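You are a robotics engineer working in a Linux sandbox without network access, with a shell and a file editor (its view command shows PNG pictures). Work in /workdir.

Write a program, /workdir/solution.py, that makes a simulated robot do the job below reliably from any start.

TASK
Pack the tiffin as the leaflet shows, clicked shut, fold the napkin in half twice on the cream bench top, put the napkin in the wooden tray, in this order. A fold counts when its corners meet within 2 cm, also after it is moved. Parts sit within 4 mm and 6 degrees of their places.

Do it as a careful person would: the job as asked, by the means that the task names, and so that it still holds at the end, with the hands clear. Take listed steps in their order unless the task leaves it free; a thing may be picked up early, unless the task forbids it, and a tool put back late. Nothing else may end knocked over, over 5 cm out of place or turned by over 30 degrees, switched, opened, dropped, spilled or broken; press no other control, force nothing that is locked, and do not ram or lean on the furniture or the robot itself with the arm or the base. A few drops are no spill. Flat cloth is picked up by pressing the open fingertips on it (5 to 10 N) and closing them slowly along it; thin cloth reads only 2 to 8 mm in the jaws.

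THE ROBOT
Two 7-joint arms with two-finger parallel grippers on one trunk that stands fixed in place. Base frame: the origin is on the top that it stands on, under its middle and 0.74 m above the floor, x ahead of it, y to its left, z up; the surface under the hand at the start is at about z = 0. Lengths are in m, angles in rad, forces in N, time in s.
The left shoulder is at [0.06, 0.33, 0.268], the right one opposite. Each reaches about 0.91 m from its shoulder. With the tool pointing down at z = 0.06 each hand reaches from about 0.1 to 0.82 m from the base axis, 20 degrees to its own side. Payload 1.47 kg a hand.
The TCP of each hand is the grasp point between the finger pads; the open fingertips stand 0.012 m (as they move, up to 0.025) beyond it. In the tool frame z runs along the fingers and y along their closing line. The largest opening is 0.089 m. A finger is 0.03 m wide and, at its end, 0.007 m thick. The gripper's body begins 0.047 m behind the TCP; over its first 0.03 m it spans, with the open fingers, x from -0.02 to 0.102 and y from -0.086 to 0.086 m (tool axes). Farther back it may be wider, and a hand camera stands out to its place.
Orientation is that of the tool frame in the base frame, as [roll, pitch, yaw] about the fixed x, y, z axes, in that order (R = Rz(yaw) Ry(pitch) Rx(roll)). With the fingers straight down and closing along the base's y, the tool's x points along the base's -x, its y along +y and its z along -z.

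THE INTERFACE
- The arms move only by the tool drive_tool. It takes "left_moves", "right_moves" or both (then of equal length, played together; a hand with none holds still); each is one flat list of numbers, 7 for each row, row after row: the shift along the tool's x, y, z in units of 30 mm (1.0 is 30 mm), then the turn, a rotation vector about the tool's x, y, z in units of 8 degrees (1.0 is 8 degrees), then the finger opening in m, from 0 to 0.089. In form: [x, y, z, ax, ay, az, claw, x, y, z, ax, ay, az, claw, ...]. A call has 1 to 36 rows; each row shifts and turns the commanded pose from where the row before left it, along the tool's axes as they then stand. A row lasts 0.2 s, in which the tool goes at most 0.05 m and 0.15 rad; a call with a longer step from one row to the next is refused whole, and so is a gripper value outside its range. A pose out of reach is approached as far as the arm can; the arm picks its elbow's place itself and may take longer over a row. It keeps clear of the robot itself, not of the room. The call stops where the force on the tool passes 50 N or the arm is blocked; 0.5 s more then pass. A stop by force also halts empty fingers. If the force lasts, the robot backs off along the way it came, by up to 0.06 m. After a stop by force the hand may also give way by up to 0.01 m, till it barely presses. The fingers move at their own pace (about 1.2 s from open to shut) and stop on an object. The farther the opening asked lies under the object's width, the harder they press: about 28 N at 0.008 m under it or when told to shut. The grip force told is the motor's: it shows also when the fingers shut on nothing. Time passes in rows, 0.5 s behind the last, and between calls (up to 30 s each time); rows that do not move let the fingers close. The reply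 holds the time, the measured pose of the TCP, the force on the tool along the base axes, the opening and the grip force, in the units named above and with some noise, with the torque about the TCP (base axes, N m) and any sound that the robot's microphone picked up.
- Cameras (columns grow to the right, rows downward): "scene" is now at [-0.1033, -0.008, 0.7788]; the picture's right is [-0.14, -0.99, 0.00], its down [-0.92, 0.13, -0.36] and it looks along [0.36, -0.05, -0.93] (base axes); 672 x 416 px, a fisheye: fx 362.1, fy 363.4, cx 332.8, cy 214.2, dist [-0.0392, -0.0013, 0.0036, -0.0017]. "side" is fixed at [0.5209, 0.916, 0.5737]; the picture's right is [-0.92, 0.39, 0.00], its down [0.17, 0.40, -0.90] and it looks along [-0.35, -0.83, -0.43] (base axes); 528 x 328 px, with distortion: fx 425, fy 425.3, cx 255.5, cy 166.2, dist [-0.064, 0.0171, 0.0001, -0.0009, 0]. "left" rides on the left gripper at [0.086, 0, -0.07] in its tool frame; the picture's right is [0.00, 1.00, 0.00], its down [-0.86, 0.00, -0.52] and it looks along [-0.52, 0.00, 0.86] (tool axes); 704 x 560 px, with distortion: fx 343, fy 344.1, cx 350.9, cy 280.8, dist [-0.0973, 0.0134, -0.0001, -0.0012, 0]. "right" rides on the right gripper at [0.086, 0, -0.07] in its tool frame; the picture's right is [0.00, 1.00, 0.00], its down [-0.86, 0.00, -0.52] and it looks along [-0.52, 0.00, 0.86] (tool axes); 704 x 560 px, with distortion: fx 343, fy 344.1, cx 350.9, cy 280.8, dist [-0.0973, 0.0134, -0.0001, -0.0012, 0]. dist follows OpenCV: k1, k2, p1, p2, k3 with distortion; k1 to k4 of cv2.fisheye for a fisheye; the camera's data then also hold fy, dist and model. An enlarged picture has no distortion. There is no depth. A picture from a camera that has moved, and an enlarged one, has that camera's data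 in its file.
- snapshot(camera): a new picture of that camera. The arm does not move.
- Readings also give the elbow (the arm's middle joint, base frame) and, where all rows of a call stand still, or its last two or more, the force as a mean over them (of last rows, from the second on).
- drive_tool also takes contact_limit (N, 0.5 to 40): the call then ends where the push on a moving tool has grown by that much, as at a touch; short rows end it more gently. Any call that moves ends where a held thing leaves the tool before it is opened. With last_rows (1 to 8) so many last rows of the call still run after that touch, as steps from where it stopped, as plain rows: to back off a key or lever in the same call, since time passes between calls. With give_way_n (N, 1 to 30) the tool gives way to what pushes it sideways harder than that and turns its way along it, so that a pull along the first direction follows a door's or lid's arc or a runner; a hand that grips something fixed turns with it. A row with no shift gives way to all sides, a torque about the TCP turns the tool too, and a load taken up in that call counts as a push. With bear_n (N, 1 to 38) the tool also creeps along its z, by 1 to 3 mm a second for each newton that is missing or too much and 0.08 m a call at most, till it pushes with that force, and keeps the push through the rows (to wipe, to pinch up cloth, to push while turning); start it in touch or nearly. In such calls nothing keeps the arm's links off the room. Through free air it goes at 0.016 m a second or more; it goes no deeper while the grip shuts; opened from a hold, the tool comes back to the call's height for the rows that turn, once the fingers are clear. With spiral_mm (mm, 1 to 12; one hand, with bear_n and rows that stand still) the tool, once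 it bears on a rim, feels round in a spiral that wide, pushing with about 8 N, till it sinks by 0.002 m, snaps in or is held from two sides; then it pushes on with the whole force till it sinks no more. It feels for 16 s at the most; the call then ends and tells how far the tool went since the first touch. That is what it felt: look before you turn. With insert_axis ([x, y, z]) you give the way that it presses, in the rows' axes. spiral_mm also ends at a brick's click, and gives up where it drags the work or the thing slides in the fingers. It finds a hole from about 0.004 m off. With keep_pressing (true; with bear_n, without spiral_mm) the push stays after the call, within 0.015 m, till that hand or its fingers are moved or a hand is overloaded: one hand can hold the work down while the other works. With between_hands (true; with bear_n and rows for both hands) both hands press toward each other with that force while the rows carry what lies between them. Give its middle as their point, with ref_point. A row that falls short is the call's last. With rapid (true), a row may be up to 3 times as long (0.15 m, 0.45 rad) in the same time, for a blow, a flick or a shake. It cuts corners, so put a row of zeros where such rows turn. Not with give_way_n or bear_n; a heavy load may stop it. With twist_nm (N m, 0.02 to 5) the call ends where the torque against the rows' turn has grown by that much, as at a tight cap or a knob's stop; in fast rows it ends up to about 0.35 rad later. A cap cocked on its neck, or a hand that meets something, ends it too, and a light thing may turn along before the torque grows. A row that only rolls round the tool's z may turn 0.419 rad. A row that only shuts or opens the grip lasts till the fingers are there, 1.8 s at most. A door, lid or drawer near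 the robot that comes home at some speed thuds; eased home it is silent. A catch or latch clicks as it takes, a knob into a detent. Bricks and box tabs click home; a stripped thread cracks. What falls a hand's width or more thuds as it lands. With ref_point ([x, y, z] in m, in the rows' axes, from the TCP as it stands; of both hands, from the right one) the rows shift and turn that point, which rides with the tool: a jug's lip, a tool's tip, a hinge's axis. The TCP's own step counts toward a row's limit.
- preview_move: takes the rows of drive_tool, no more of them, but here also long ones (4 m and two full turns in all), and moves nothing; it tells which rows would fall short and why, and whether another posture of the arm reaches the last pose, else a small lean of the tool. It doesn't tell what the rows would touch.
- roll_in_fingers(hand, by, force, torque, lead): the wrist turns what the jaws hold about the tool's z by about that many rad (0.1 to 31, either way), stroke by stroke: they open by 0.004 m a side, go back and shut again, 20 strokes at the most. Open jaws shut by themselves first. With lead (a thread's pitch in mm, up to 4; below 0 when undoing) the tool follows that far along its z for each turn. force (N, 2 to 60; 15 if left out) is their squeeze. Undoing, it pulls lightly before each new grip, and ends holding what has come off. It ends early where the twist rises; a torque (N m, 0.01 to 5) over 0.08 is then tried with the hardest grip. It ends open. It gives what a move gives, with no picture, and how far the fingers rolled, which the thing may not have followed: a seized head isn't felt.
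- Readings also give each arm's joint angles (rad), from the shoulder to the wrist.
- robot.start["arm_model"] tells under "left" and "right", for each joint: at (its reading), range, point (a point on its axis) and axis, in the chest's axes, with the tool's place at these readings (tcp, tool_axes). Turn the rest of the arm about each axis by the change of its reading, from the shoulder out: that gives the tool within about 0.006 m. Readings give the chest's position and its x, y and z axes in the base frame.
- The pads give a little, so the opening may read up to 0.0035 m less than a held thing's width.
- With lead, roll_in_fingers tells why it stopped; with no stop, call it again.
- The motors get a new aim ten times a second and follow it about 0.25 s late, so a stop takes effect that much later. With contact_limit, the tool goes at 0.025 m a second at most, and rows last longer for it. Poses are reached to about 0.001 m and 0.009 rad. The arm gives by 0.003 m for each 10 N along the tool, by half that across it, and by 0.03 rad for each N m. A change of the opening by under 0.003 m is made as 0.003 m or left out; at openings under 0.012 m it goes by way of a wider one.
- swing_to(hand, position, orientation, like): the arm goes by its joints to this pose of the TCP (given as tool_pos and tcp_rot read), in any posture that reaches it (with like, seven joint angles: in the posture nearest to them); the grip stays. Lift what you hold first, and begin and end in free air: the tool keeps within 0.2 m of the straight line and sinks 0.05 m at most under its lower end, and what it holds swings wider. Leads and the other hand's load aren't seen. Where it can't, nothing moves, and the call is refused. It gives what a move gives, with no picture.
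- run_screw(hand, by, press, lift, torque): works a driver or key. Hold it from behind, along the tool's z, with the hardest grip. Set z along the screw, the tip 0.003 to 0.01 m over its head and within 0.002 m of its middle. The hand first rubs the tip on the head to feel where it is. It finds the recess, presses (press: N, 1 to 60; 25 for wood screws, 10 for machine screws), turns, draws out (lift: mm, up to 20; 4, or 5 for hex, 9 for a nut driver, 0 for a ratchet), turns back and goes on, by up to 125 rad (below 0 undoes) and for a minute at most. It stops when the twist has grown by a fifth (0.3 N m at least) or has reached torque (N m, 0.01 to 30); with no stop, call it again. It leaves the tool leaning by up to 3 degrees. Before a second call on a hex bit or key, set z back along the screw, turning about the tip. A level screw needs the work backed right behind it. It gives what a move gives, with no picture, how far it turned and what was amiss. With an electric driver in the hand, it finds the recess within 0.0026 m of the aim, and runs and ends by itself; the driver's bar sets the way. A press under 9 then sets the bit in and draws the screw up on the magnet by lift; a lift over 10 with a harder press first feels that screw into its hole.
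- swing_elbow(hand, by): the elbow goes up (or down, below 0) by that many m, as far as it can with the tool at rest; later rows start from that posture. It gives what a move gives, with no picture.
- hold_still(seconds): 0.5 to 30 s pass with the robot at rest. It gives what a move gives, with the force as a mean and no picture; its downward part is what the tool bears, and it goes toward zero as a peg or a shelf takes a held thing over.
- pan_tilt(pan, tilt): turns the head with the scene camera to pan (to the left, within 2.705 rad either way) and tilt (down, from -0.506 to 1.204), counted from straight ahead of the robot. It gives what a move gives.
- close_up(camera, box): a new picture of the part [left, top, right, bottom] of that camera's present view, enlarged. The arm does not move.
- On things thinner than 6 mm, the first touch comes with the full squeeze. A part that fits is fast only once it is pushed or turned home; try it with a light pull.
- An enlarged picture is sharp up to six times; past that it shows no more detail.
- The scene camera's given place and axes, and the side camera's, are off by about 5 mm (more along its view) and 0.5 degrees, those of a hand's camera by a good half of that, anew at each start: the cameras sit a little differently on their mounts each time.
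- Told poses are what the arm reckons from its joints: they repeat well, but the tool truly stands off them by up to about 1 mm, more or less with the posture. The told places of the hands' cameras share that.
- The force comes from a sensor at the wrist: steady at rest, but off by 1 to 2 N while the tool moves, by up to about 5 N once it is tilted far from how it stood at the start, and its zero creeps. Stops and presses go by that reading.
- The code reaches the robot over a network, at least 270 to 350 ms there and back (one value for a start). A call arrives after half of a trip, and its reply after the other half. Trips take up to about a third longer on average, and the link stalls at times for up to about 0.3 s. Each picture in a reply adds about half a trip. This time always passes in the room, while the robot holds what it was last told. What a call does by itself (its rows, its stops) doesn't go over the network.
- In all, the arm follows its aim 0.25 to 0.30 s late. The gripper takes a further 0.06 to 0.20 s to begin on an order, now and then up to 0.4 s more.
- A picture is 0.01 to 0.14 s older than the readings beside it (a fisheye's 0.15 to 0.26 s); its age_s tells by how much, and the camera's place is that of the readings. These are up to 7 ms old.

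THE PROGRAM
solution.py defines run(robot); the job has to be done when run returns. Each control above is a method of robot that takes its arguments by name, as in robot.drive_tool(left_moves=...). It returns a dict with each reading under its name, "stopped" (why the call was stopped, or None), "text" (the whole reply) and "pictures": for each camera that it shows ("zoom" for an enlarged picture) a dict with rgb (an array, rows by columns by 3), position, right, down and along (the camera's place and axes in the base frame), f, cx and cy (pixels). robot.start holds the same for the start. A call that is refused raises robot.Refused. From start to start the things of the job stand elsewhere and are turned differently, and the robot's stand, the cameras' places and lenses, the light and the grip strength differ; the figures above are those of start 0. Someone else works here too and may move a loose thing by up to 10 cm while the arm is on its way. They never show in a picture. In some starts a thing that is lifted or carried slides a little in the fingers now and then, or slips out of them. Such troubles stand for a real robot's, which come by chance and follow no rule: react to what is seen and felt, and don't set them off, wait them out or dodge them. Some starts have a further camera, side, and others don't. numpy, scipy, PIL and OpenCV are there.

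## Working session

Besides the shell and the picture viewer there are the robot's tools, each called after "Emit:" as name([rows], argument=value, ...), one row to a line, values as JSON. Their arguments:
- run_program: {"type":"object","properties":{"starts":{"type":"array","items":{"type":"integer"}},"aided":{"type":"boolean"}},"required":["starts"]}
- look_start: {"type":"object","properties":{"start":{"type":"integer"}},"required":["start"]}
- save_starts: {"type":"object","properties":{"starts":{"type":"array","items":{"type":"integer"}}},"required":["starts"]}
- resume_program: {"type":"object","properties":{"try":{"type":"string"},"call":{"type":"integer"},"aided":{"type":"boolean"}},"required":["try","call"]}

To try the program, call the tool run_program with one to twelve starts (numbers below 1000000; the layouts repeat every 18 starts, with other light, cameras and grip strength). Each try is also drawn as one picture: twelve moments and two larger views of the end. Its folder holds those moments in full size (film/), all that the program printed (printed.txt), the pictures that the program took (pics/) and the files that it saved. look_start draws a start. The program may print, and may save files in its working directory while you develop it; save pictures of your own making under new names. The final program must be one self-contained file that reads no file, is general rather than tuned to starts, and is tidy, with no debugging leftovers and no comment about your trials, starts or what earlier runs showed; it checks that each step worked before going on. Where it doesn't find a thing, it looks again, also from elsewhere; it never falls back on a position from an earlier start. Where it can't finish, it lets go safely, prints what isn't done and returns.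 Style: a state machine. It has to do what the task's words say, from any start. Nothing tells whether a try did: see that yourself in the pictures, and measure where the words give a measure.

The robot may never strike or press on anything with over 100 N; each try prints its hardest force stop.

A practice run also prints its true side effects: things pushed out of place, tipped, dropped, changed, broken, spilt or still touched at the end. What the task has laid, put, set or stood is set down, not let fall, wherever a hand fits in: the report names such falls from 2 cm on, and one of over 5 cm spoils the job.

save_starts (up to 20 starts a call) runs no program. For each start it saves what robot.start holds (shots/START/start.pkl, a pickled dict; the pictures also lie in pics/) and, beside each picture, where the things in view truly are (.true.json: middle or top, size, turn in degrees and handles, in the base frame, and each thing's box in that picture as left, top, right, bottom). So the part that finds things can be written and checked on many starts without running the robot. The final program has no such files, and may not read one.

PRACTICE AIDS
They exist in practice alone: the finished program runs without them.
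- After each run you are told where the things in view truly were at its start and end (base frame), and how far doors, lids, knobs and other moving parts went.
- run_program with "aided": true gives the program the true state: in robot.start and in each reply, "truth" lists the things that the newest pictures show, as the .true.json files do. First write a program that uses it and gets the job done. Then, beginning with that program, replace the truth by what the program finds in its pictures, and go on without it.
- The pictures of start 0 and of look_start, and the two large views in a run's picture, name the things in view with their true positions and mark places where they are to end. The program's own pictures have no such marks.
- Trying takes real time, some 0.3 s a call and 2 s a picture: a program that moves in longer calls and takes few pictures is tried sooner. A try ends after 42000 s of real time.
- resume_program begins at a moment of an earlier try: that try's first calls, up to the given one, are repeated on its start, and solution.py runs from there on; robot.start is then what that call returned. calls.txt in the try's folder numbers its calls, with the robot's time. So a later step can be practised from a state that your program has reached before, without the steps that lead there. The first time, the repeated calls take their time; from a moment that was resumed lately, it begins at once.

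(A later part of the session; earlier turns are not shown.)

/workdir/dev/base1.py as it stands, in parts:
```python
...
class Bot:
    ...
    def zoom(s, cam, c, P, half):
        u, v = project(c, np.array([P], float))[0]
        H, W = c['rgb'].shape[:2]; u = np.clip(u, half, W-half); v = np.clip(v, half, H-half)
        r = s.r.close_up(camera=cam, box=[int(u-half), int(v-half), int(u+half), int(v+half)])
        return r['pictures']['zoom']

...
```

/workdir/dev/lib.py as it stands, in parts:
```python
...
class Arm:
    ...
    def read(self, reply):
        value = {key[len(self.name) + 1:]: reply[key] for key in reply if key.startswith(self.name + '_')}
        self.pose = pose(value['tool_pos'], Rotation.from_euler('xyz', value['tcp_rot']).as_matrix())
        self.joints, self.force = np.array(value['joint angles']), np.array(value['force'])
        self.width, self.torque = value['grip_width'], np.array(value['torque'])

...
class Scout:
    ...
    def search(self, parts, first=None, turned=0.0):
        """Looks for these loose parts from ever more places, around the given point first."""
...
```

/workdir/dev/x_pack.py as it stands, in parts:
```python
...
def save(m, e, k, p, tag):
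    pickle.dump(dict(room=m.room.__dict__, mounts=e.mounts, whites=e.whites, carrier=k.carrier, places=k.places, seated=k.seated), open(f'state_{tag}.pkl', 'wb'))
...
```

Emit:
run_program(starts=[1,2,3,4,5,6,7,8,10,11,15,17], aided=true)

```text
start 1: the program ran to its end; ended at 453 s after 150 calls; force stops 0; side effects: none; picture: runs/103_start1/film.png
truly, at the start (base frame, m): tiffin carrier middle [0.271, 0.029, 0.077], turned -91.0 degrees; yellow tin middle [0.462, 0.327, 0.029], turned -92.0 degrees; green tin middle [0.457, 0.207, 0.029], turned -92.0 degrees; red tin middle [0.345, 0.332, 0.029], turned -92.0 degrees; pickle pot middle [0.257, 0.372, 0.022], turned -92.0 degrees; steel cover middle [0.336, 0.185, 0.022], turned 90.0 degrees; tiffin spoon middle [0.206, 0.372, 0.066], turned -92.0 degrees; salt pot middle [0.254, 0.308, 0.027], turned -92.0 degrees; pickle lid middle [0.251, 0.245, 0.016], turned 88.0 degrees; carrying handle middle [0.156, 0.197, 0.014], turned 128.0 degrees; salt lid middle [0.249, 0.177, 0.016], turned 88.0 degrees; napkin middle [0.356, -0.18, 0.014], its own corners [[0.338, -0.231, 0.001], [0.256, -0.178, 0.03], [0.315, -0.033, 0.001], [0.505, -0.216, 0.003]], 41% lying open; cream bench top top [0.332, -0.075, 0.0], turned 90.0 degrees; napkin tray top [0.317, -0.454, 0.005], turned -84.0 degrees; leaflet middle [0.603, -0.175, 0.133], turned -87.0 degrees; yellow chopping board middle [0.345, 0.272, 0.023], turned -92.0 degrees
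truly, at the end (base frame, m): tiffin carrier middle [0.38, 0.52, 0.077], turned -91.0 degrees; yellow tin middle [0.462, 0.327, 0.029], turned -92.0 degrees; green tin middle [0.457, 0.207, 0.029], turned -92.0 degrees; red tin middle [0.345, 0.332, 0.029], turned -92.0 degrees; pickle pot middle [0.257, 0.372, 0.022], turned -92.0 degrees; steel cover middle [0.336, 0.185, 0.022], turned 90.0 degrees; tiffin spoon middle [0.206, 0.372, 0.066], turned -92.0 degrees; salt pot middle [0.254, 0.308, 0.027], turned -92.0 degrees; pickle lid middle [0.251, 0.245, 0.016], turned 88.0 degrees; carrying handle middle [0.156, 0.197, 0.014], turned 128.0 degrees; salt lid middle [0.249, 0.177, 0.016], turned 88.0 degrees; napkin middle [0.318, -0.461, 0.008], its own corners [[0.389, -0.387, 0.006], [0.391, -0.389, 0.009], [0.381, -0.378, 0.008], [0.379, -0.381, 0.006]], 26% lying open; cream bench top top [0.332, -0.075, 0.0], turned 90.0 degrees; napkin tray top [0.317, -0.454, 0.005], turned -84.0 degrees; wooden tray middle [0.317, -0.454, 0.011], turned -84.0 degrees; leaflet middle [0.603, -0.175, 0.133], turned -87.0 degrees
: spreads 1 S short[6,6] along[-8,-3] z3 | sense -1 w [32, 37] hung x[16,10,5] y[13,13,7] | quarter x[14,4,-6] y[11,13,2] =22 | quarter x[14,4,-6] y[12,14,3] =22 | w [37] mid x[14,7,-4] y[11,14,3] =19 | quarter x[11,8,2] y[10,12,2] =15 | [check_tray: the corners of the second fold do not meet]

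start 2: the program ran to its end; ended at 476 s after 157 calls; force stops 0; side effects: none; picture: runs/103_start2/film.png
truly, at the start (base frame, m): tiffin carrier middle [0.328, 0.181, 0.077], turned -31.0 degrees; yellow tin middle [0.467, 0.535, 0.029], turned -90.0 degrees; green tin middle [0.467, 0.415, 0.029], turned -90.0 degrees; red tin middle [0.35, 0.535, 0.029], turned -90.0 degrees; pickle pot middle [0.26, 0.572, 0.022], turned -90.0 degrees; steel cover middle [0.35, 0.415, 0.022], turned -90.0 degrees; tiffin spoon middle [0.209, 0.57, 0.066], turned -90.0 degrees; salt pot middle [0.26, 0.508, 0.027], turned -90.0 degrees; pickle lid middle [0.26, 0.445, 0.016], turned 90.0 degrees; carrying handle middle [0.17, 0.498, 0.015], turned 160.0 degrees; salt lid middle [0.26, 0.377, 0.016], turned 90.0 degrees; napkin middle [0.355, 0.018, 0.015], its own corners [[0.338, -0.031, 0.001], [0.257, 0.022, 0.03], [0.317, 0.166, 0.009], [0.483, -0.006, 0.001]], 41% lying open; cream bench top top [0.332, 0.125, 0.0], turned 90.0 degrees; napkin tray top [0.319, -0.227, 0.005], turned -88.0 degrees; leaflet middle [0.598, 0.008, 0.133], turned -87.0 degrees; red tape gun middle [0.241, 0.939, 0.029], turned 10.0 degrees
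truly, at the end (base frame, m): tiffin carrier middle [0.399, 0.711, 0.077], turned -30.0 degrees; yellow tin middle [0.467, 0.535, 0.029], turned -90.0 degrees; green tin middle [0.467, 0.415, 0.029], turned -90.0 degrees; red tin middle [0.35, 0.535, 0.029], turned -90.0 degrees; pickle pot middle [0.26, 0.572, 0.022], turned -90.0 degrees; steel cover middle [0.35, 0.415, 0.022], turned -90.0 degrees; tiffin spoon middle [0.209, 0.57, 0.066], turned -90.0 degrees; salt pot middle [0.26, 0.508, 0.027], turned -90.0 degrees; pickle lid middle [0.26, 0.445, 0.016], turned 90.0 degrees; carrying handle middle [0.17, 0.498, 0.015], turned 160.0 degrees; salt lid middle [0.26, 0.377, 0.016], turned 90.0 degrees; napkin middle [0.319, -0.221, 0.008], its own corners [[0.397, -0.157, 0.006], [0.405, -0.161, 0.006], [0.359, -0.122, 0.017], [0.349, -0.124, 0.014]], 30% lying open; cream bench top top [0.332, 0.125, 0.0], turned 90.0 degrees; napkin tray top [0.319, -0.227, 0.005], turned -88.0 degrees; wooden tray middle [0.319, -0.227, 0.011], turned -88.0 degrees; leaflet middle [0.598, 0.008, 0.133], turned -87.0 degrees
: spreads 1 S short[5,14] along[-7,-16] z10 | sense -1 w [95, 36] hung x[41,23,9] y[57,66,14] | quarter x[36,32,1] y[51,59,11] =68 | [check_quarter: the corners of the second fold do not meet] quarter x[36,33,2] y[51,60,11] =68 | [check_quarter: the corners of the second fold do not meet] w [20] mid x[37,34,2] y[50,59,10] =68 | e(stopped, missed and 'bear_n' not in options, options)
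           ~~~~~~~~~~^^^^^^^^^^^^^^^^^^^^^^^^^^^^^^^^^^^^^^^^^^^^^^^^^^^^^^
  File "solution.py", line 819, in judge
    raise FellShort(f'a move fell short ({stopped or "out of reach"})')
<run_path>.FellShort: a move fell short (out of reach)

start 3: the program ran to its end; ended at 484 s after 159 calls; force stops 0; side effects: none; picture: runs/103_start3/film.png
truly, at the start (base frame, m): tiffin carrier middle [0.334, 0.198, 0.077], turned -71.0 degrees; yellow tin middle [0.467, 0.535, 0.029], turned -90.0 degrees; green tin middle [0.467, 0.415, 0.029], turned -90.0 degrees; red tin middle [0.35, 0.535, 0.029], turned -90.0 degrees; pickle pot middle [0.26, 0.572, 0.022], turned -90.0 degrees; steel cover middle [0.35, 0.415, 0.022], turned -90.0 degrees; tiffin spoon middle [0.209, 0.57, 0.066], turned -90.0 degrees; salt pot middle [0.26, 0.508, 0.027], turned -90.0 degrees; pickle lid middle [0.26, 0.445, 0.016], turned 90.0 degrees; carrying handle middle [0.138, 0.514, 0.007], turned -94.0 degrees; salt lid middle [0.26, 0.377, 0.016], turned 90.0 degrees; napkin middle [0.355, 0.02, 0.015], its own corners [[0.338, -0.031, 0.001], [0.256, 0.022, 0.03], [0.313, 0.161, 0.019], [0.499, -0.002, 0.0]], 39% lying open; cream bench top top [0.332, 0.125, 0.0], turned 90.0 degrees; napkin tray top [0.329, -0.225, 0.005], turned -90.0 degrees; leaflet middle [0.591, 0.012, 0.133], turned -92.0 degrees; red tape gun middle [0.241, 0.939, 0.029], turned 10.0 degrees
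truly, at the end (base frame, m): tiffin carrier middle [0.384, 0.716, 0.077], turned -74.0 degrees; yellow tin middle [0.467, 0.535, 0.029], turned -90.0 degrees; green tin middle [0.467, 0.415, 0.029], turned -90.0 degrees; red tin middle [0.35, 0.535, 0.029], turned -90.0 degrees; pickle pot middle [0.26, 0.572, 0.022], turned -90.0 degrees; steel cover middle [0.35, 0.415, 0.022], turned -90.0 degrees; tiffin spoon middle [0.209, 0.57, 0.066], turned -90.0 degrees; salt pot middle [0.26, 0.508, 0.027], turned -90.0 degrees; pickle lid middle [0.26, 0.445, 0.016], turned 90.0 degrees; carrying handle middle [0.138, 0.514, 0.007], turned -94.0 degrees; salt lid middle [0.26, 0.377, 0.016], turned 90.0 degrees; napkin middle [0.33, -0.22, 0.009], its own corners [[0.406, -0.155, 0.006], [0.402, -0.152, 0.016], [0.38, -0.129, 0.013], [0.389, -0.166, 0.012]], 27% lying open; cream bench top top [0.332, 0.125, 0.0], turned 90.0 degrees; napkin tray top [0.329, -0.225, 0.005], turned -90.0 degrees; wooden tray middle [0.329, -0.225, 0.011], turned -90.0 degrees; leaflet middle [0.591, 0.012, 0.133], turned -92.0 degrees
: spreads 1 S short[9,36] along[0,-36] z2 | [check_strip: the corners of the first fold do not meet] sense None w [27, 35] hung x[12,-10,-2] y[20,27,-2] | quarter x[11,-32,-17] y[17,9,-6] =44 | quarter x[10,-31,-17] y[15,9,-7] =43 | w [20] mid x[16,-26,-11] y[14,7,-9] =44 | e(stopped, missed and 'bear_n' not in options, options)
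           ~~~~~~~~~~^^^^^^^^^^^^^^^^^^^^^^^^^^^^^^^^^^^^^^^^^^^^^^^^^^^^^^
  File "solution.py", line 819, in judge
    raise FellShort(f'a move fell short ({stopped or "out of reach"})')
<run_path>.FellShort: a move fell short (out of reach)

start 4: the program ran to its end; ended at 483 s after 156 calls; force stops 0; side effects: none; picture: runs/103_start4/film.png
truly, at the start (base frame, m): tiffin carrier middle [0.328, 0.012, 0.077], turned 55.0 degrees; yellow tin middle [0.467, 0.335, 0.029], turned -90.0 degrees; green tin middle [0.467, 0.215, 0.029], turned -90.0 degrees; red tin middle [0.35, 0.335, 0.029], turned -90.0 degrees; pickle pot middle [0.26, 0.372, 0.022], turned -90.0 degrees; steel cover middle [0.35, 0.215, 0.022], turned -90.0 degrees; tiffin spoon middle [0.209, 0.37, 0.066], turned -90.0 degrees; salt pot middle [0.26, 0.308, 0.027], turned -90.0 degrees; pickle lid middle [0.26, 0.245, 0.016], turned 90.0 degrees; carrying handle middle [0.113, 0.197, 0.007], turned -28.0 degrees; salt lid middle [0.26, 0.177, 0.016], turned 90.0 degrees; napkin middle [0.356, -0.179, 0.015], its own corners [[0.338, -0.231, 0.001], [0.256, -0.178, 0.03], [0.315, -0.034, 0.006], [0.496, -0.2, 0.0]], 40% lying open; cream bench top top [0.332, -0.075, 0.0], turned 90.0 degrees; napkin tray top [0.312, -0.454, 0.005], turned -92.0 degrees; leaflet middle [0.592, -0.15, 0.133], turned -95.0 degrees; yellow chopping board middle [0.352, 0.275, 0.023], turned -90.0 degrees
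truly, at the end (base frame, m): tiffin carrier middle [0.424, 0.544, 0.077], turned 72.0 degrees; yellow tin middle [0.467, 0.335, 0.029], turned -90.0 degrees; green tin middle [0.467, 0.215, 0.029], turned -90.0 degrees; red tin middle [0.35, 0.335, 0.029], turned -90.0 degrees; pickle pot middle [0.26, 0.372, 0.022], turned -90.0 degrees; steel cover middle [0.35, 0.215, 0.022], turned -90.0 degrees; tiffin spoon middle [0.209, 0.37, 0.066], turned -90.0 degrees; salt pot middle [0.26, 0.308, 0.027], turned -90.0 degrees; pickle lid middle [0.26, 0.245, 0.016], turned 90.0 degrees; carrying handle middle [0.113, 0.197, 0.007], turned -28.0 degrees; salt lid middle [0.26, 0.177, 0.016], turned 90.0 degrees; napkin middle [0.324, -0.464, 0.008], its own corners [[0.399, -0.403, 0.006], [0.412, -0.404, 0.01], [0.41, -0.405, 0.006], [0.381, -0.411, 0.008]], 27% lying open; cream bench top top [0.332, -0.075, 0.0], turned 90.0 degrees; napkin tray top [0.312, -0.454, 0.005], turned -92.0 degrees; wooden tray middle [0.312, -0.454, 0.011], turned -92.0 degrees; leaflet middle [0.594, -0.152, 0.133], turned -94.0 degrees
: spreads 1 S short[7,17] along[4,-17] z3 | sense -1 w [44, 92] hung x[3,-12,2] y[7,28,13] | quarter x[-3,-22,-15] y[3,28,12] =36 | quarter x[-2,-21,-14] y[3,29,12] =36 | w [28] mid x[0,-11,-5] y[4,31,14] =33 | quarter x[-1,-10,0] y[2,30,13] =32 | [check_tray: the corners of the second fold do not meet]

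start 5: the program ran to its end; ended at 489 s after 154 calls; force stops 0; side effects: none; picture: runs/103_start5/film.png
truly, at the start (base frame, m): tiffin carrier middle [0.271, 0.188, 0.077], turned -104.0 degrees; yellow tin middle [0.459, 0.515, 0.029], turned -94.0 degrees; green tin middle [0.451, 0.395, 0.029], turned -94.0 degrees; red tin middle [0.343, 0.523, 0.029], turned -94.0 degrees; pickle pot middle [0.255, 0.566, 0.022], turned -94.0 degrees; steel cover middle [0.334, 0.403, 0.022], turned -94.0 degrees; tiffin spoon middle [0.204, 0.568, 0.066], turned -94.0 degrees; salt pot middle [0.251, 0.502, 0.027], turned -94.0 degrees; pickle lid middle [0.246, 0.44, 0.016], turned 86.0 degrees; carrying handle middle [0.153, 0.507, 0.014], turned 143.0 degrees; salt lid middle [0.242, 0.372, 0.016], turned 86.0 degrees; napkin middle [0.356, 0.021, 0.014], its own corners [[0.338, -0.031, 0.001], [0.256, 0.022, 0.03], [0.314, 0.165, 0.01], [0.506, -0.016, 0.003]], 42% lying open; cream bench top top [0.332, 0.125, 0.0], turned 90.0 degrees; napkin tray top [0.326, -0.224, 0.005], turned -88.0 degrees; leaflet middle [0.615, 0.078, 0.133], turned -91.0 degrees; red tape gun middle [0.241, 0.939, 0.029], turned 10.0 degrees
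truly, at the end (base frame, m): tiffin carrier middle [0.376, 0.71, 0.077], turned -105.0 degrees; yellow tin middle [0.459, 0.515, 0.029], turned -94.0 degrees; green tin middle [0.451, 0.395, 0.029], turned -94.0 degrees; red tin middle [0.343, 0.523, 0.029], turned -94.0 degrees; pickle pot middle [0.255, 0.566, 0.022], turned -94.0 degrees; steel cover middle [0.334, 0.403, 0.022], turned -94.0 degrees; tiffin spoon middle [0.204, 0.568, 0.066], turned -94.0 degrees; salt pot middle [0.251, 0.502, 0.027], turned -94.0 degrees; pickle lid middle [0.246, 0.44, 0.016], turned 86.0 degrees; carrying handle middle [0.153, 0.507, 0.014], turned 143.0 degrees; salt lid middle [0.242, 0.372, 0.016], turned 86.0 degrees; napkin middle [0.325, -0.221, 0.008], its own corners [[0.395, -0.152, 0.006], [0.395, -0.148, 0.009], [0.38, -0.126, 0.006], [0.39, -0.146, 0.006]], 27% lying open; cream bench top top [0.332, 0.125, 0.0], turned 90.0 degrees; napkin tray top [0.326, -0.224, 0.005], turned -88.0 degrees; wooden tray middle [0.326, -0.224, 0.011], turned -88.0 degrees
: spreads 1 S short[5,2] along[-9,-5] z2 | sense -1 w [35, 35] hung x[17,4,-1] y[14,5,0] | quarter x[15,-5,-12] y[11,6,1] =29 | quarter x[15,-5,-12] y[12,6,0] =30 | w [20] mid x[16,-3,-10] y[13,5,-1] =30 | e(stopped, missed and 'bear_n' not in options, options)
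           ~~~~~~~~~~^^^^^^^^^^^^^^^^^^^^^^^^^^^^^^^^^^^^^^^^^^^^^^^^^^^^^^
  File "solution.py", line 819, in judge
    raise FellShort(f'a move fell short ({stopped or "out of reach"})')
<run_path>.FellShort: a move fell short (out of reach)

start 6: the program ran to its end; ended at 480 s after 160 calls; force stops 0; side effects: none; picture: runs/103_start6/film.png
truly, at the start (base frame, m): tiffin carrier middle [0.325, -0.078, 0.077], turned 115.0 degrees; yellow tin middle [0.459, 0.233, 0.029], turned -90.0 degrees; green tin middle [0.458, 0.113, 0.029], turned -90.0 degrees; red tin middle [0.342, 0.266, 0.029], turned 176.0 degrees; pickle pot middle [0.252, 0.271, 0.022], turned -90.0 degrees; steel cover middle [0.341, 0.114, 0.022], turned -90.0 degrees; tiffin spoon middle [0.201, 0.27, 0.066], turned -90.0 degrees; salt pot middle [0.224, 0.213, 0.027], turned 171.0 degrees; pickle lid middle [0.252, 0.144, 0.016], turned 90.0 degrees; carrying handle middle [0.146, 0.168, 0.007], turned 102.0 degrees; salt lid middle [0.251, 0.076, 0.016], turned 90.0 degrees; napkin middle [0.355, -0.281, 0.014], its own corners [[0.338, -0.331, 0.001], [0.257, -0.277, 0.03], [0.315, -0.147, 0.022], [0.478, -0.305, 0.001]], 39% lying open; cream bench top top [0.332, -0.175, 0.0], turned 90.0 degrees; napkin tray top [0.26, -0.611, 0.005], turned -93.0 degrees; yellow chopping board middle [0.344, 0.174, 0.023], turned -90.0 degrees; leaflet middle [0.577, -0.263, 0.133], turned -92.0 degrees
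truly, at the end (base frame, m): tiffin carrier middle [0.417, 0.443, 0.077], turned 103.0 degrees; yellow tin middle [0.459, 0.233, 0.029], turned -90.0 degrees; green tin middle [0.458, 0.113, 0.029], turned -90.0 degrees; red tin middle [0.342, 0.266, 0.029], turned 176.0 degrees; pickle pot middle [0.252, 0.271, 0.022], turned -90.0 degrees; steel cover middle [0.341, 0.114, 0.022], turned -90.0 degrees; tiffin spoon middle [0.201, 0.27, 0.066], turned -90.0 degrees; salt pot middle [0.224, 0.213, 0.027], turned 171.0 degrees; pickle lid middle [0.252, 0.144, 0.016], turned 90.0 degrees; carrying handle middle [0.146, 0.168, 0.007], turned 102.0 degrees; salt lid middle [0.251, 0.076, 0.016], turned 90.0 degrees; napkin middle [0.262, -0.609, 0.009], its own corners [[0.346, -0.549, 0.006], [0.344, -0.545, 0.012], [0.328, -0.528, 0.015], [0.331, -0.546, 0.006]], 26% lying open; cream bench top top [0.332, -0.175, 0.0], turned 90.0 degrees; napkin tray top [0.26, -0.611, 0.005], turned -93.0 degrees; wooden tray middle [0.26, -0.611, 0.011], turned -93.0 degrees
: spreads 1 S short[15,19] along[-10,-11] z12 | sense -1 w [31, 31] hung x[13,2,3] y[19,11,-9] | quarter x[12,-6,-10] y[18,11,-4] =32 | quarter x[12,-5,-10] y[18,12,-4] =32 | w [19] mid x[14,-3,-8] y[18,12,-4] =31 | quarter x[16,-2,-4] y[17,13,-2] =29 | [check_tray: the corners of the second fold do not meet]

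start 7: the program ran to its end; ended at 273 s after 82 calls; force stops 0; side effects: none; picture: runs/103_start7/film.png
truly, at the start (base frame, m): tiffin carrier middle [0.37, 0.217, 0.077], turned 174.0 degrees; yellow tin middle [0.467, 0.535, 0.029], turned -90.0 degrees; green tin middle [0.466, 0.392, 0.029], turned 170.0 degrees; red tin middle [0.35, 0.535, 0.029], turned -90.0 degrees; pickle pot middle [0.26, 0.572, 0.022], turned -90.0 degrees; steel cover middle [0.35, 0.415, 0.022], turned -90.0 degrees; tiffin spoon middle [0.209, 0.57, 0.066], turned -90.0 degrees; salt pot middle [0.26, 0.508, 0.027], turned -90.0 degrees; pickle lid middle [0.26, 0.445, 0.016], turned 90.0 degrees; carrying handle middle [0.105, 0.463, 0.007], turned -61.0 degrees; salt lid middle [0.236, 0.345, 0.014], turned 68.0 degrees; napkin middle [0.356, 0.02, 0.014], its own corners [[0.338, -0.031, 0.001], [0.256, 0.022, 0.03], [0.316, 0.167, 0.002], [0.502, -0.007, 0.0]], 41% lying open; cream bench top top [0.332, 0.125, 0.0], turned 90.0 degrees; napkin tray top [0.332, -0.26, 0.005], turned -90.0 degrees; leaflet middle [0.598, 0.063, 0.133], turned -93.0 degrees; red tape gun middle [0.241, 0.939, 0.029], turned 10.0 degrees
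truly, at the end (base frame, m): tiffin carrier middle [0.391, 0.761, 0.077], turned 170.0 degrees; yellow tin middle [0.467, 0.535, 0.029], turned -90.0 degrees; green tin middle [0.466, 0.392, 0.029], turned 170.0 degrees; red tin middle [0.35, 0.535, 0.029], turned -90.0 degrees; pickle pot middle [0.26, 0.572, 0.022], turned -90.0 degrees; steel cover middle [0.35, 0.415, 0.022], turned -90.0 degrees; tiffin spoon middle [0.209, 0.57, 0.066], turned -90.0 degrees; salt pot middle [0.26, 0.508, 0.027], turned -90.0 degrees; pickle lid middle [0.26, 0.445, 0.016], turned 90.0 degrees; carrying handle middle [0.105, 0.463, 0.007], turned -61.0 degrees; salt lid middle [0.236, 0.345, 0.014], turned 68.0 degrees; napkin middle [0.152, -0.004, 0.008], its own corners [[0.176, 0.015, 0.001], [0.087, -0.03, 0.001], [0.087, -0.16, 0.006], [0.164, 0.105, 0.028]], 38% lying open; cream bench top top [0.332, 0.125, 0.0], turned 90.0 degrees; napkin tray top [0.332, -0.26, 0.005], turned -90.0 degrees; wooden tray middle [0.332, -0.26, 0.011], turned -90.0 degrees; leaflet middle [0.6, 0.062, 0.133], turned -93.0 degrees
: ^^^^^^^^^^^^^^^^^^^^^^^^^^^^^^^^^^^^
  File "solution.py", line 996, in look_at
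    self.aim(arm, point, *manner, **more)
    ~~~~~~~~^^^^^^^^^^^^^^^^^^^^^^^^^^^^^
  File "solution.py", line 993, in aim
    raise Setback('the camera cannot get there')
<run_path>.Setback: the camera cannot get there

start 8: the program ran to its end; ended at 366 s after 111 calls; force stops 0; side effects: none; picture: runs/103_start8/film.png
truly, at the start (base frame, m): tiffin carrier middle [0.311, 0.247, 0.077], turned 177.0 degrees; yellow tin middle [0.456, 0.579, 0.029], turned -6.0 degrees; green tin middle [0.466, 0.393, 0.029], turned -22.0 degrees; red tin middle [0.337, 0.558, 0.029], turned -2.0 degrees; pickle pot middle [0.25, 0.57, 0.022], turned -88.0 degrees; steel cover middle [0.346, 0.416, 0.022], turned -88.0 degrees; tiffin spoon middle [0.199, 0.566, 0.066], turned -88.0 degrees; salt pot middle [0.253, 0.506, 0.027], turned -88.0 degrees; pickle lid middle [0.255, 0.443, 0.016], turned 92.0 degrees; carrying handle middle [0.112, 0.441, 0.007], turned -34.0 degrees; salt lid middle [0.257, 0.375, 0.016], turned 92.0 degrees; napkin middle [0.355, 0.021, 0.014], its own corners [[0.338, -0.031, 0.001], [0.256, 0.022, 0.03], [0.315, 0.167, 0.001], [0.493, 0.004, 0.0]], 40% lying open; cream bench top top [0.332, 0.125, 0.0], turned 90.0 degrees; napkin tray top [0.315, -0.224, 0.005], turned -90.0 degrees; leaflet middle [0.579, 0.043, 0.133], turned -85.0 degrees; red tape gun middle [0.241, 0.939, 0.029], turned 10.0 degrees
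truly, at the end (base frame, m): tiffin carrier middle [0.391, 0.754, 0.077], turned 177.0 degrees; yellow tin middle [0.456, 0.579, 0.029], turned -6.0 degrees; green tin middle [0.466, 0.393, 0.029], turned -22.0 degrees; red tin middle [0.337, 0.558, 0.029], turned -2.0 degrees; pickle pot middle [0.25, 0.57, 0.022], turned -88.0 degrees; steel cover middle [0.346, 0.416, 0.022], turned -88.0 degrees; tiffin spoon middle [0.199, 0.566, 0.066], turned -88.0 degrees; salt pot middle [0.253, 0.506, 0.027], turned -88.0 degrees; pickle lid middle [0.255, 0.443, 0.016], turned 92.0 degrees; carrying handle middle [0.112, 0.441, 0.007], turned -34.0 degrees; salt lid middle [0.257, 0.375, 0.016], turned 92.0 degrees; napkin middle [0.292, -0.068, 0.013], its own corners [[0.404, -0.085, 0.001], [0.146, -0.082, 0.024], [0.309, -0.037, 0.001], [0.384, -0.041, 0.003]], 28% lying open; cream bench top top [0.332, 0.125, 0.0], turned 90.0 degrees; napkin tray top [0.315, -0.224, 0.005], turned -90.0 degrees; leaflet middle [0.579, 0.043, 0.133], turned -85.0 degrees; wooden tray middle [0.315, -0.224, 0.011], turned -90.0 degrees
: [spread the fingers closed on no cloth ] ile "solution.py", line 933, in rest
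    self.travel(arm, REST[arm.name], self.resting[arm])
    ~~~~~~~~~~~^^^^^^^^^^^^^^^^^^^^^^^^^^^^^^^^^^^^^^^^
  File "solution.py", line 928, in travel
    raise Setback('there is no clear way for the arm')
<run_path>.Setback: there is no clear way for the arm

start 10: the program ran to its end; ended at 497 s after 164 calls; force stops 0; side effects: none; picture: runs/103_start10/film.png
truly, at the start (base frame, m): tiffin carrier middle [0.357, 0.013, 0.077], turned -10.0 degrees; yellow tin middle [0.46, 0.382, 0.029], turned 92.0 degrees; green tin middle [0.449, 0.24, 0.029], turned 91.0 degrees; red tin middle [0.348, 0.334, 0.029], turned -89.0 degrees; pickle pot middle [0.258, 0.37, 0.022], turned -89.0 degrees; steel cover middle [0.349, 0.214, 0.022], turned -89.0 degrees; tiffin spoon middle [0.207, 0.368, 0.066], turned -89.0 degrees; salt pot middle [0.258, 0.306, 0.027], turned -89.0 degrees; pickle lid middle [0.259, 0.243, 0.016], turned 91.0 degrees; carrying handle middle [0.129, 0.197, 0.007], turned 31.0 degrees; salt lid middle [0.217, 0.157, 0.016], turned -63.0 degrees; napkin middle [0.356, -0.18, 0.014], its own corners [[0.338, -0.231, 0.001], [0.256, -0.178, 0.03], [0.312, -0.038, 0.012], [0.507, -0.213, 0.0]], 41% lying open; cream bench top top [0.332, -0.075, 0.0], turned 90.0 degrees; napkin tray top [0.308, -0.428, 0.005], turned -84.0 degrees; leaflet middle [0.599, -0.186, 0.133], turned -89.0 degrees; yellow chopping board middle [0.351, 0.274, 0.023], turned -89.0 degrees
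truly, at the end (base frame, m): tiffin carrier middle [0.403, 0.515, 0.077], turned -30.0 degrees; yellow tin middle [0.46, 0.382, 0.029], turned 92.0 degrees; green tin middle [0.449, 0.24, 0.029], turned 91.0 degrees; red tin middle [0.348, 0.334, 0.029], turned -89.0 degrees; pickle pot middle [0.258, 0.37, 0.022], turned -89.0 degrees; steel cover middle [0.349, 0.214, 0.022], turned -89.0 degrees; tiffin spoon middle [0.207, 0.368, 0.066], turned -89.0 degrees; salt pot middle [0.258, 0.306, 0.027], turned -89.0 degrees; pickle lid middle [0.259, 0.243, 0.016], turned 91.0 degrees; carrying handle middle [0.129, 0.197, 0.007], turned 31.0 degrees; salt lid middle [0.217, 0.157, 0.016], turned -63.0 degrees; napkin middle [0.302, -0.428, 0.008], its own corners [[0.367, -0.352, 0.006], [0.362, -0.348, 0.006], [0.349, -0.33, 0.007], [0.356, -0.346, 0.006]], 27% lying open; cream bench top top [0.332, -0.075, 0.0], turned 90.0 degrees; napkin tray top [0.308, -0.428, 0.005], turned -84.0 degrees; wooden tray middle [0.308, -0.428, 0.011], turned -84.0 degrees; leaflet middle [0.598, -0.186, 0.133], turned -89.0 degrees
: spreads 1 S short[8,5] along[-8,-6] z3 | sense -1 w [113, 35] hung x[17,6,0] y[17,8,-3] | quarter x[13,-3,-12] y[10,8,-3] =28 | quarter x[13,-3,-12] y[11,8,-2] =28 | w [20] mid x[14,-1,-10] y[11,8,-3] =28 | quarter x[20,3,-5] y[10,6,-4] =28 | [check_tray: the corners of the second fold do not meet]

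start 11: the program ran to its end; ended at 325 s after 106 calls; force stops 0; side effects: none; picture: runs/103_start11/film.png
truly, at the start (base frame, m): tiffin carrier middle [0.324, 0.013, 0.077], turned -7.0 degrees; yellow tin middle [0.467, 0.335, 0.029], turned -90.0 degrees; green tin middle [0.467, 0.215, 0.029], turned -90.0 degrees; red tin middle [0.35, 0.335, 0.029], turned -90.0 degrees; pickle pot middle [0.268, 0.374, 0.022], turned -116.0 degrees; steel cover middle [0.35, 0.215, 0.022], turned -90.0 degrees; tiffin spoon middle [0.209, 0.37, 0.066], turned -90.0 degrees; salt pot middle [0.26, 0.308, 0.027], turned -90.0 degrees; pickle lid middle [0.26, 0.245, 0.016], turned 90.0 degrees; carrying handle middle [0.147, 0.217, 0.013], turned 21.0 degrees; salt lid middle [0.26, 0.177, 0.016], turned 90.0 degrees; napkin middle [0.357, -0.18, 0.014], its own corners [[0.338, -0.231, 0.001], [0.256, -0.178, 0.03], [0.318, -0.038, 0.02], [0.507, -0.217, 0.003]], 42% lying open; cream bench top top [0.332, -0.075, 0.0], turned 90.0 degrees; napkin tray top [0.307, -0.456, 0.005], turned -82.0 degrees; leaflet middle [0.602, -0.094, 0.133], turned -87.0 degrees; yellow chopping board middle [0.352, 0.275, 0.023], turned -90.0 degrees
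truly, at the end (base frame, m): tiffin carrier middle [0.407, 0.515, 0.077], turned -15.0 degrees; yellow tin middle [0.467, 0.335, 0.029], turned -90.0 degrees; green tin middle [0.467, 0.215, 0.029], turned -90.0 degrees; red tin middle [0.35, 0.335, 0.029], turned -90.0 degrees; pickle pot middle [0.268, 0.374, 0.022], turned -116.0 degrees; steel cover middle [0.35, 0.215, 0.022], turned -90.0 degrees; tiffin spoon middle [0.209, 0.37, 0.066], turned -90.0 degrees; salt pot middle [0.26, 0.308, 0.027], turned -90.0 degrees; pickle lid middle [0.26, 0.245, 0.016], turned 90.0 degrees; carrying handle middle [0.147, 0.217, 0.013], turned 21.0 degrees; salt lid middle [0.26, 0.177, 0.016], turned 90.0 degrees; napkin middle [0.244, -0.099, 0.002], its own corners [[0.398, -0.025, 0.003], [0.095, -0.024, 0.002], [0.09, -0.033, 0.001], [0.392, -0.03, 0.001]], 50% lying open; cream bench top top [0.332, -0.075, 0.0], turned 90.0 degrees; napkin tray top [0.307, -0.456, 0.005], turned -82.0 degrees; leaflet middle [0.602, -0.094, 0.133], turned -87.0 degrees; yellow chopping board middle [0.352, 0.275, 0.023], turned -90.0 degrees
: spreads 1 [check_strip: there is no clear way for the arm] sense None  2727, in run
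    attempt(f.check_strip); print('sense',f.sense,end=' '); f.sense=f.sense or -1; f.offsets=[-np.sign(st['s'])*d*LINE_SIGN for d in values.get('toward',(0,0))]
                                                                                                       ~~^^^^^
KeyError: 's'

start 15: the program ran to its end; ended at 451 s after 151 calls; force stops 0; side effects: none; picture: runs/103_start15/film.png
truly, at the start (base frame, m): tiffin carrier middle [0.364, 0.229, 0.077], turned 69.0 degrees; yellow tin middle [0.467, 0.535, 0.029], turned -90.0 degrees; green tin middle [0.467, 0.415, 0.029], turned -90.0 degrees; red tin middle [0.35, 0.535, 0.029], turned -90.0 degrees; pickle pot middle [0.26, 0.572, 0.022], turned -90.0 degrees; steel cover middle [0.35, 0.415, 0.022], turned -90.0 degrees; tiffin spoon middle [0.209, 0.57, 0.066], turned -90.0 degrees; salt pot middle [0.26, 0.508, 0.027], turned -90.0 degrees; pickle lid middle [0.247, 0.419, 0.016], turned 20.0 degrees; carrying handle middle [0.141, 0.475, 0.007], turned 103.0 degrees; salt lid middle [0.224, 0.358, 0.016], turned 88.0 degrees; napkin middle [0.356, 0.02, 0.014], its own corners [[0.338, -0.031, 0.001], [0.256, 0.02, 0.026], [0.322, 0.168, 0.001], [0.48, -0.002, 0.001]], 40% lying open; cream bench top top [0.332, 0.125, 0.0], turned 90.0 degrees; napkin tray top [0.313, -0.199, 0.005], turned -80.0 degrees; leaflet middle [0.58, 0.026, 0.133], turned -91.0 degrees; red tape gun middle [0.241, 0.939, 0.029], turned 10.0 degrees
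truly, at the end (base frame, m): tiffin carrier middle [0.42, 0.729, 0.077], turned 69.0 degrees; yellow tin middle [0.467, 0.535, 0.029], turned -90.0 degrees; green tin middle [0.467, 0.415, 0.029], turned -90.0 degrees; red tin middle [0.35, 0.535, 0.029], turned -90.0 degrees; pickle pot middle [0.26, 0.572, 0.022], turned -90.0 degrees; steel cover middle [0.35, 0.415, 0.022], turned -90.0 degrees; tiffin spoon middle [0.209, 0.57, 0.066], turned -90.0 degrees; salt pot middle [0.26, 0.508, 0.027], turned -90.0 degrees; pickle lid middle [0.247, 0.419, 0.016], turned 20.0 degrees; carrying handle middle [0.141, 0.475, 0.007], turned 103.0 degrees; salt lid middle [0.224, 0.358, 0.016], turned 88.0 degrees; napkin middle [0.315, -0.199, 0.008], its own corners [[0.376, -0.119, 0.006], [0.376, -0.117, 0.012], [0.358, -0.102, 0.011], [0.359, -0.13, 0.008]], 27% lying open; cream bench top top [0.332, 0.125, 0.0], turned 90.0 degrees; napkin tray top [0.313, -0.199, 0.005], turned -80.0 degrees; wooden tray middle [0.313, -0.199, 0.011], turned -80.0 degrees; leaflet middle [0.58, 0.026, 0.133], turned -91.0 degrees
: spreads 1 S short[11,15] along[-10,-20] z4 | sense -1 w [32, 36] hung x[14,-9,1] y[16,19,0] | quarter x[14,-18,-10] y[12,17,-1] =32 | quarter x[14,-17,-10] y[13,16,-2] =31 | w [16] mid x[14,-17,-9] y[14,17,-1] =31 | quarter x[18,-9,-2] y[15,19,0] =28 | [check_tray: the corners of the second fold do not meet]

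start 17: the program ran to its end; ended at 497 s after 172 calls; force stops 0; side effects: none; picture: runs/103_start17/film.png
truly, at the start (base frame, m): tiffin carrier middle [0.309, 0.25, 0.077], turned -102.0 degrees; yellow tin middle [0.417, 0.585, 0.029], turned -90.0 degrees; green tin middle [0.417, 0.465, 0.029], turned -90.0 degrees; red tin middle [0.307, 0.613, 0.029], turned 103.0 degrees; pickle pot middle [0.21, 0.622, 0.022], turned -90.0 degrees; steel cover middle [0.307, 0.505, 0.022], turned -91.0 degrees; tiffin spoon middle [0.159, 0.62, 0.066], turned -90.0 degrees; salt pot middle [0.206, 0.509, 0.027], turned -4.0 degrees; pickle lid middle [0.295, 0.403, 0.016], turned 152.0 degrees; carrying handle middle [0.098, 0.454, 0.012], turned -44.0 degrees; salt lid middle [0.21, 0.427, 0.016], turned 90.0 degrees; napkin middle [0.306, 0.07, 0.015], its own corners [[0.288, 0.019, 0.001], [0.206, 0.072, 0.03], [0.262, 0.203, 0.031], [0.458, 0.036, 0.003]], 39% lying open; cream bench top top [0.282, 0.175, 0.0], turned 90.0 degrees; napkin tray top [0.264, -0.183, 0.005], turned -85.0 degrees; leaflet middle [0.555, 0.062, 0.133], turned -91.0 degrees; wooden tray middle [0.264, -0.183, 0.011], turned -85.0 degrees
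truly, at the end (base frame, m): tiffin carrier middle [0.376, 0.768, 0.077], turned -102.0 degrees; yellow tin middle [0.417, 0.585, 0.029], turned -90.0 degrees; green tin middle [0.417, 0.465, 0.029], turned -90.0 degrees; red tin middle [0.307, 0.613, 0.029], turned 103.0 degrees; pickle pot middle [0.21, 0.622, 0.022], turned -90.0 degrees; steel cover middle [0.307, 0.505, 0.022], turned -91.0 degrees; tiffin spoon middle [0.159, 0.62, 0.066], turned -90.0 degrees; salt pot middle [0.206, 0.509, 0.027], turned -4.0 degrees; pickle lid middle [0.295, 0.403, 0.016], turned 152.0 degrees; carrying handle middle [0.098, 0.454, 0.012], turned -44.0 degrees; salt lid middle [0.21, 0.427, 0.016], turned 90.0 degrees; napkin middle [0.264, -0.179, 0.009], its own corners [[0.338, -0.109, 0.006], [0.339, -0.108, 0.008], [0.311, -0.084, 0.006], [0.331, -0.111, 0.007]], 28% lying open; cream bench top top [0.282, 0.175, 0.0], turned 90.0 degrees; napkin tray top [0.264, -0.183, 0.005], turned -85.0 degrees; wooden tray middle [0.264, -0.183, 0.011], turned -85.0 degrees; leaflet middle [0.555, 0.062, 0.133], turned -91.0 degrees
: spreads 1 S short[23,7] along[-17,-10] z4 | sense -1 w [27, 27] hung x[17,-8,1] y[23,-4,-8] | quarter x[18,-10,-11] y[21,5,-4] =38 | quarter x[18,-11,-11] y[22,5,-3] =38 | w [20] mid x[19,-9,-9] y[24,5,-3] =39 | quarter x[26,-2,-1] y[26,8,1] =37 | [check_tray: the corners of the second fold do not meet]
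```

```bash
cd /workdir
for s in 1 2 3 4 6 15 17 5; do grep -E "^[0-9]+ (pair|hang|w )" runs/103_start$s/log.txt | head -3 | cut -d' ' -f2- | tr '\n' ' '; echo; done; python3 - <<'EOF'
import glob,re,os
from PIL import Image
ims=[]
for s in (1,2,3,4,6,15,17,5):
    zs=sorted(glob.glob(f'runs/103_start{s}/pics/*zoom.png'))
    calls=[l.split() for l in open(f'runs/103_start{s}/calls.txt')]
    n=int(re.search(r'STATE first_fold call (\d+)',open(f'runs/103_start{s}/log.txt').read())[1])
    k=sum(1 for c in calls if c[0].isdigit() and int(c[0])<=n and c[-1]=='close_up')
    ims.append(Image.open(zs[k-1]).convert('RGB').resize((480,384)))
o=Image.new('RGB',(480*4,768))
for i,m in enumerate(ims): o.paste(m,(i%4*480,i//4*384))
o.save('v/a.png')
EOF
```

```text
w [0.0021, 0.0021] hang True 0.1293 pair 296 2 [0.84 0.88 0.85 0.86] 
w [0.002, 0.0016] hang True 0.1287 pair 295 -1 [0.84 0.89 0.83 0.84] 
w [0.0023, 0.002] hang True 0.1211 pair 299 4 [0.87 0.86 0.85 0.7 ] 
w [0.0021, 0.0021] hang True 0.115 pair 296 2 [0.87 0.85 0.87 0.82] 
w [0.0019, 0.0015] hang True 0.1228 pair 295 -1 [0.86 0.85 0.89 0.85] 
w [0.002, 0.002] hang True 0.129 pair 296 -12 [0.84 0.88 0.84 0.86] 
w [0.0024, 0.002] hang True 0.1314 pair 293 -9 [0.83 0.88 0.85 0.85] 
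w [0.002, 0.002] hang True 0.1249 pair 295 -3 [0.85 0.89 0.85 0.87] 
```

View /workdir/v/a.png

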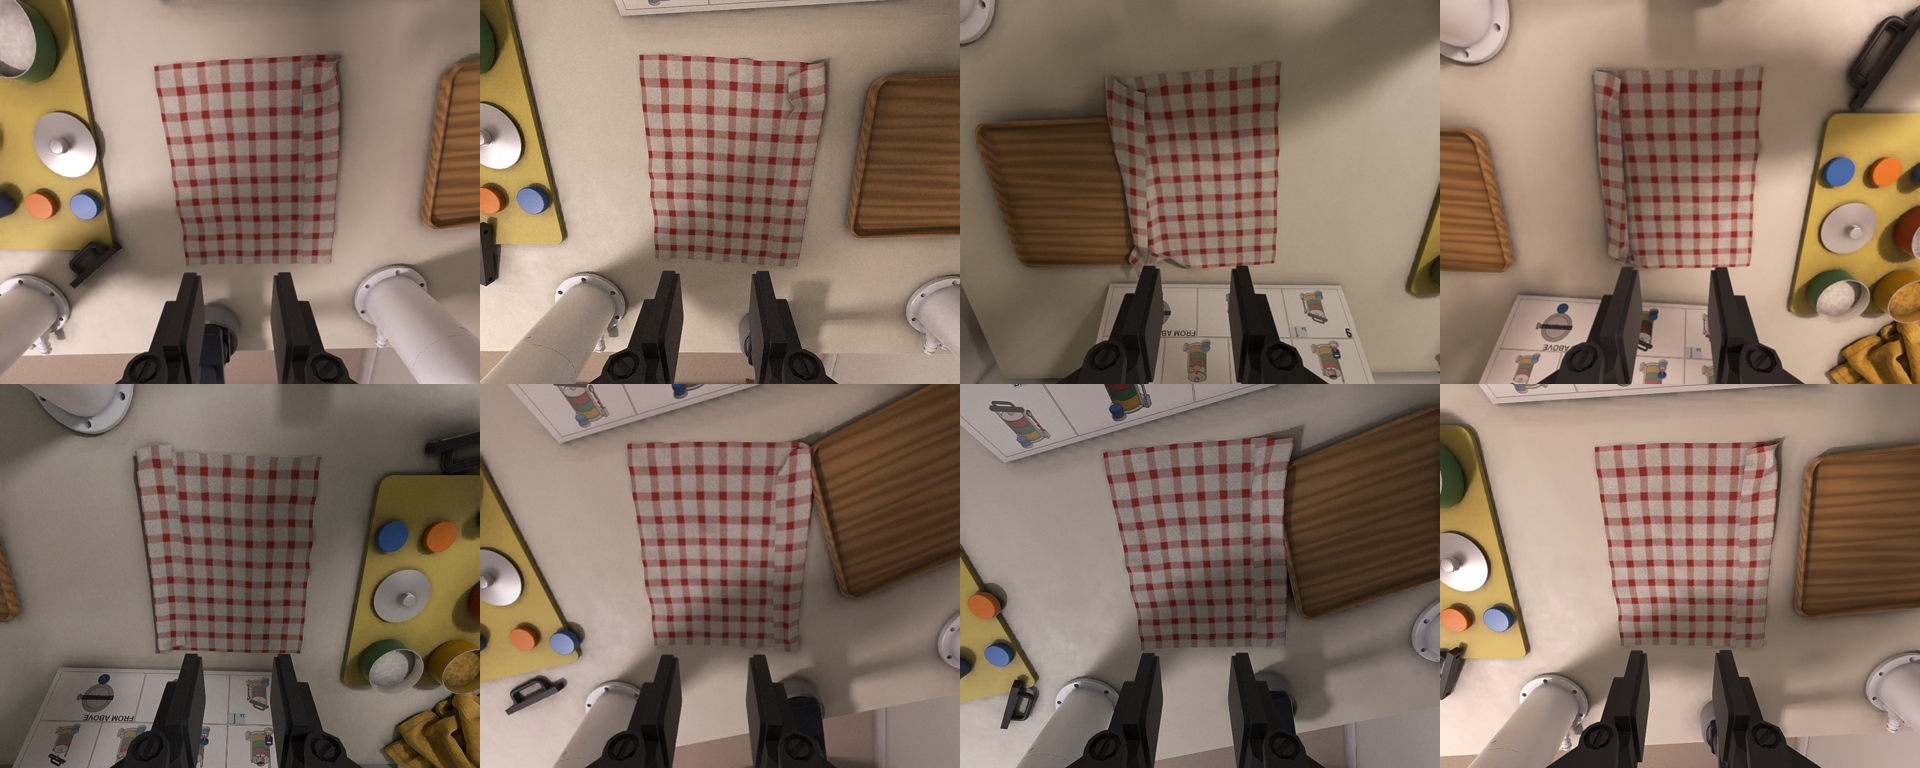

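```bash
cd /workdir; python3 - <<'EOF'
import glob,re,os
from PIL import Image
ims=[]
for s in (1,2,4,6,17,8):
    zs=sorted(glob.glob(f'runs/103_start{s}/pics/*zoom.png'))
    calls=[l.split() for l in open(f'runs/103_start{s}/calls.txt')]
    t=float(re.search(r'(\d+) site',open(f'runs/103_start{s}/log.txt').read())[1])
    k=sum(1 for c in calls if c[0].isdigit() and float(c[1])<=t+1 and c[-1]=='close_up')
    im=Image.open(zs[k-1]).convert('RGB'); w,h=im.size
    ims.append(im.crop((w*.15,h*.08,w*.85,h*.78)).resize((560,448)))
o=Image.new('RGB',(560*3,896))
for i,m in enumerate(ims): o.paste(m,(i%3*560,i//3*448))
o.save('v/a.png')
EOF
```

```text
(no output)
```

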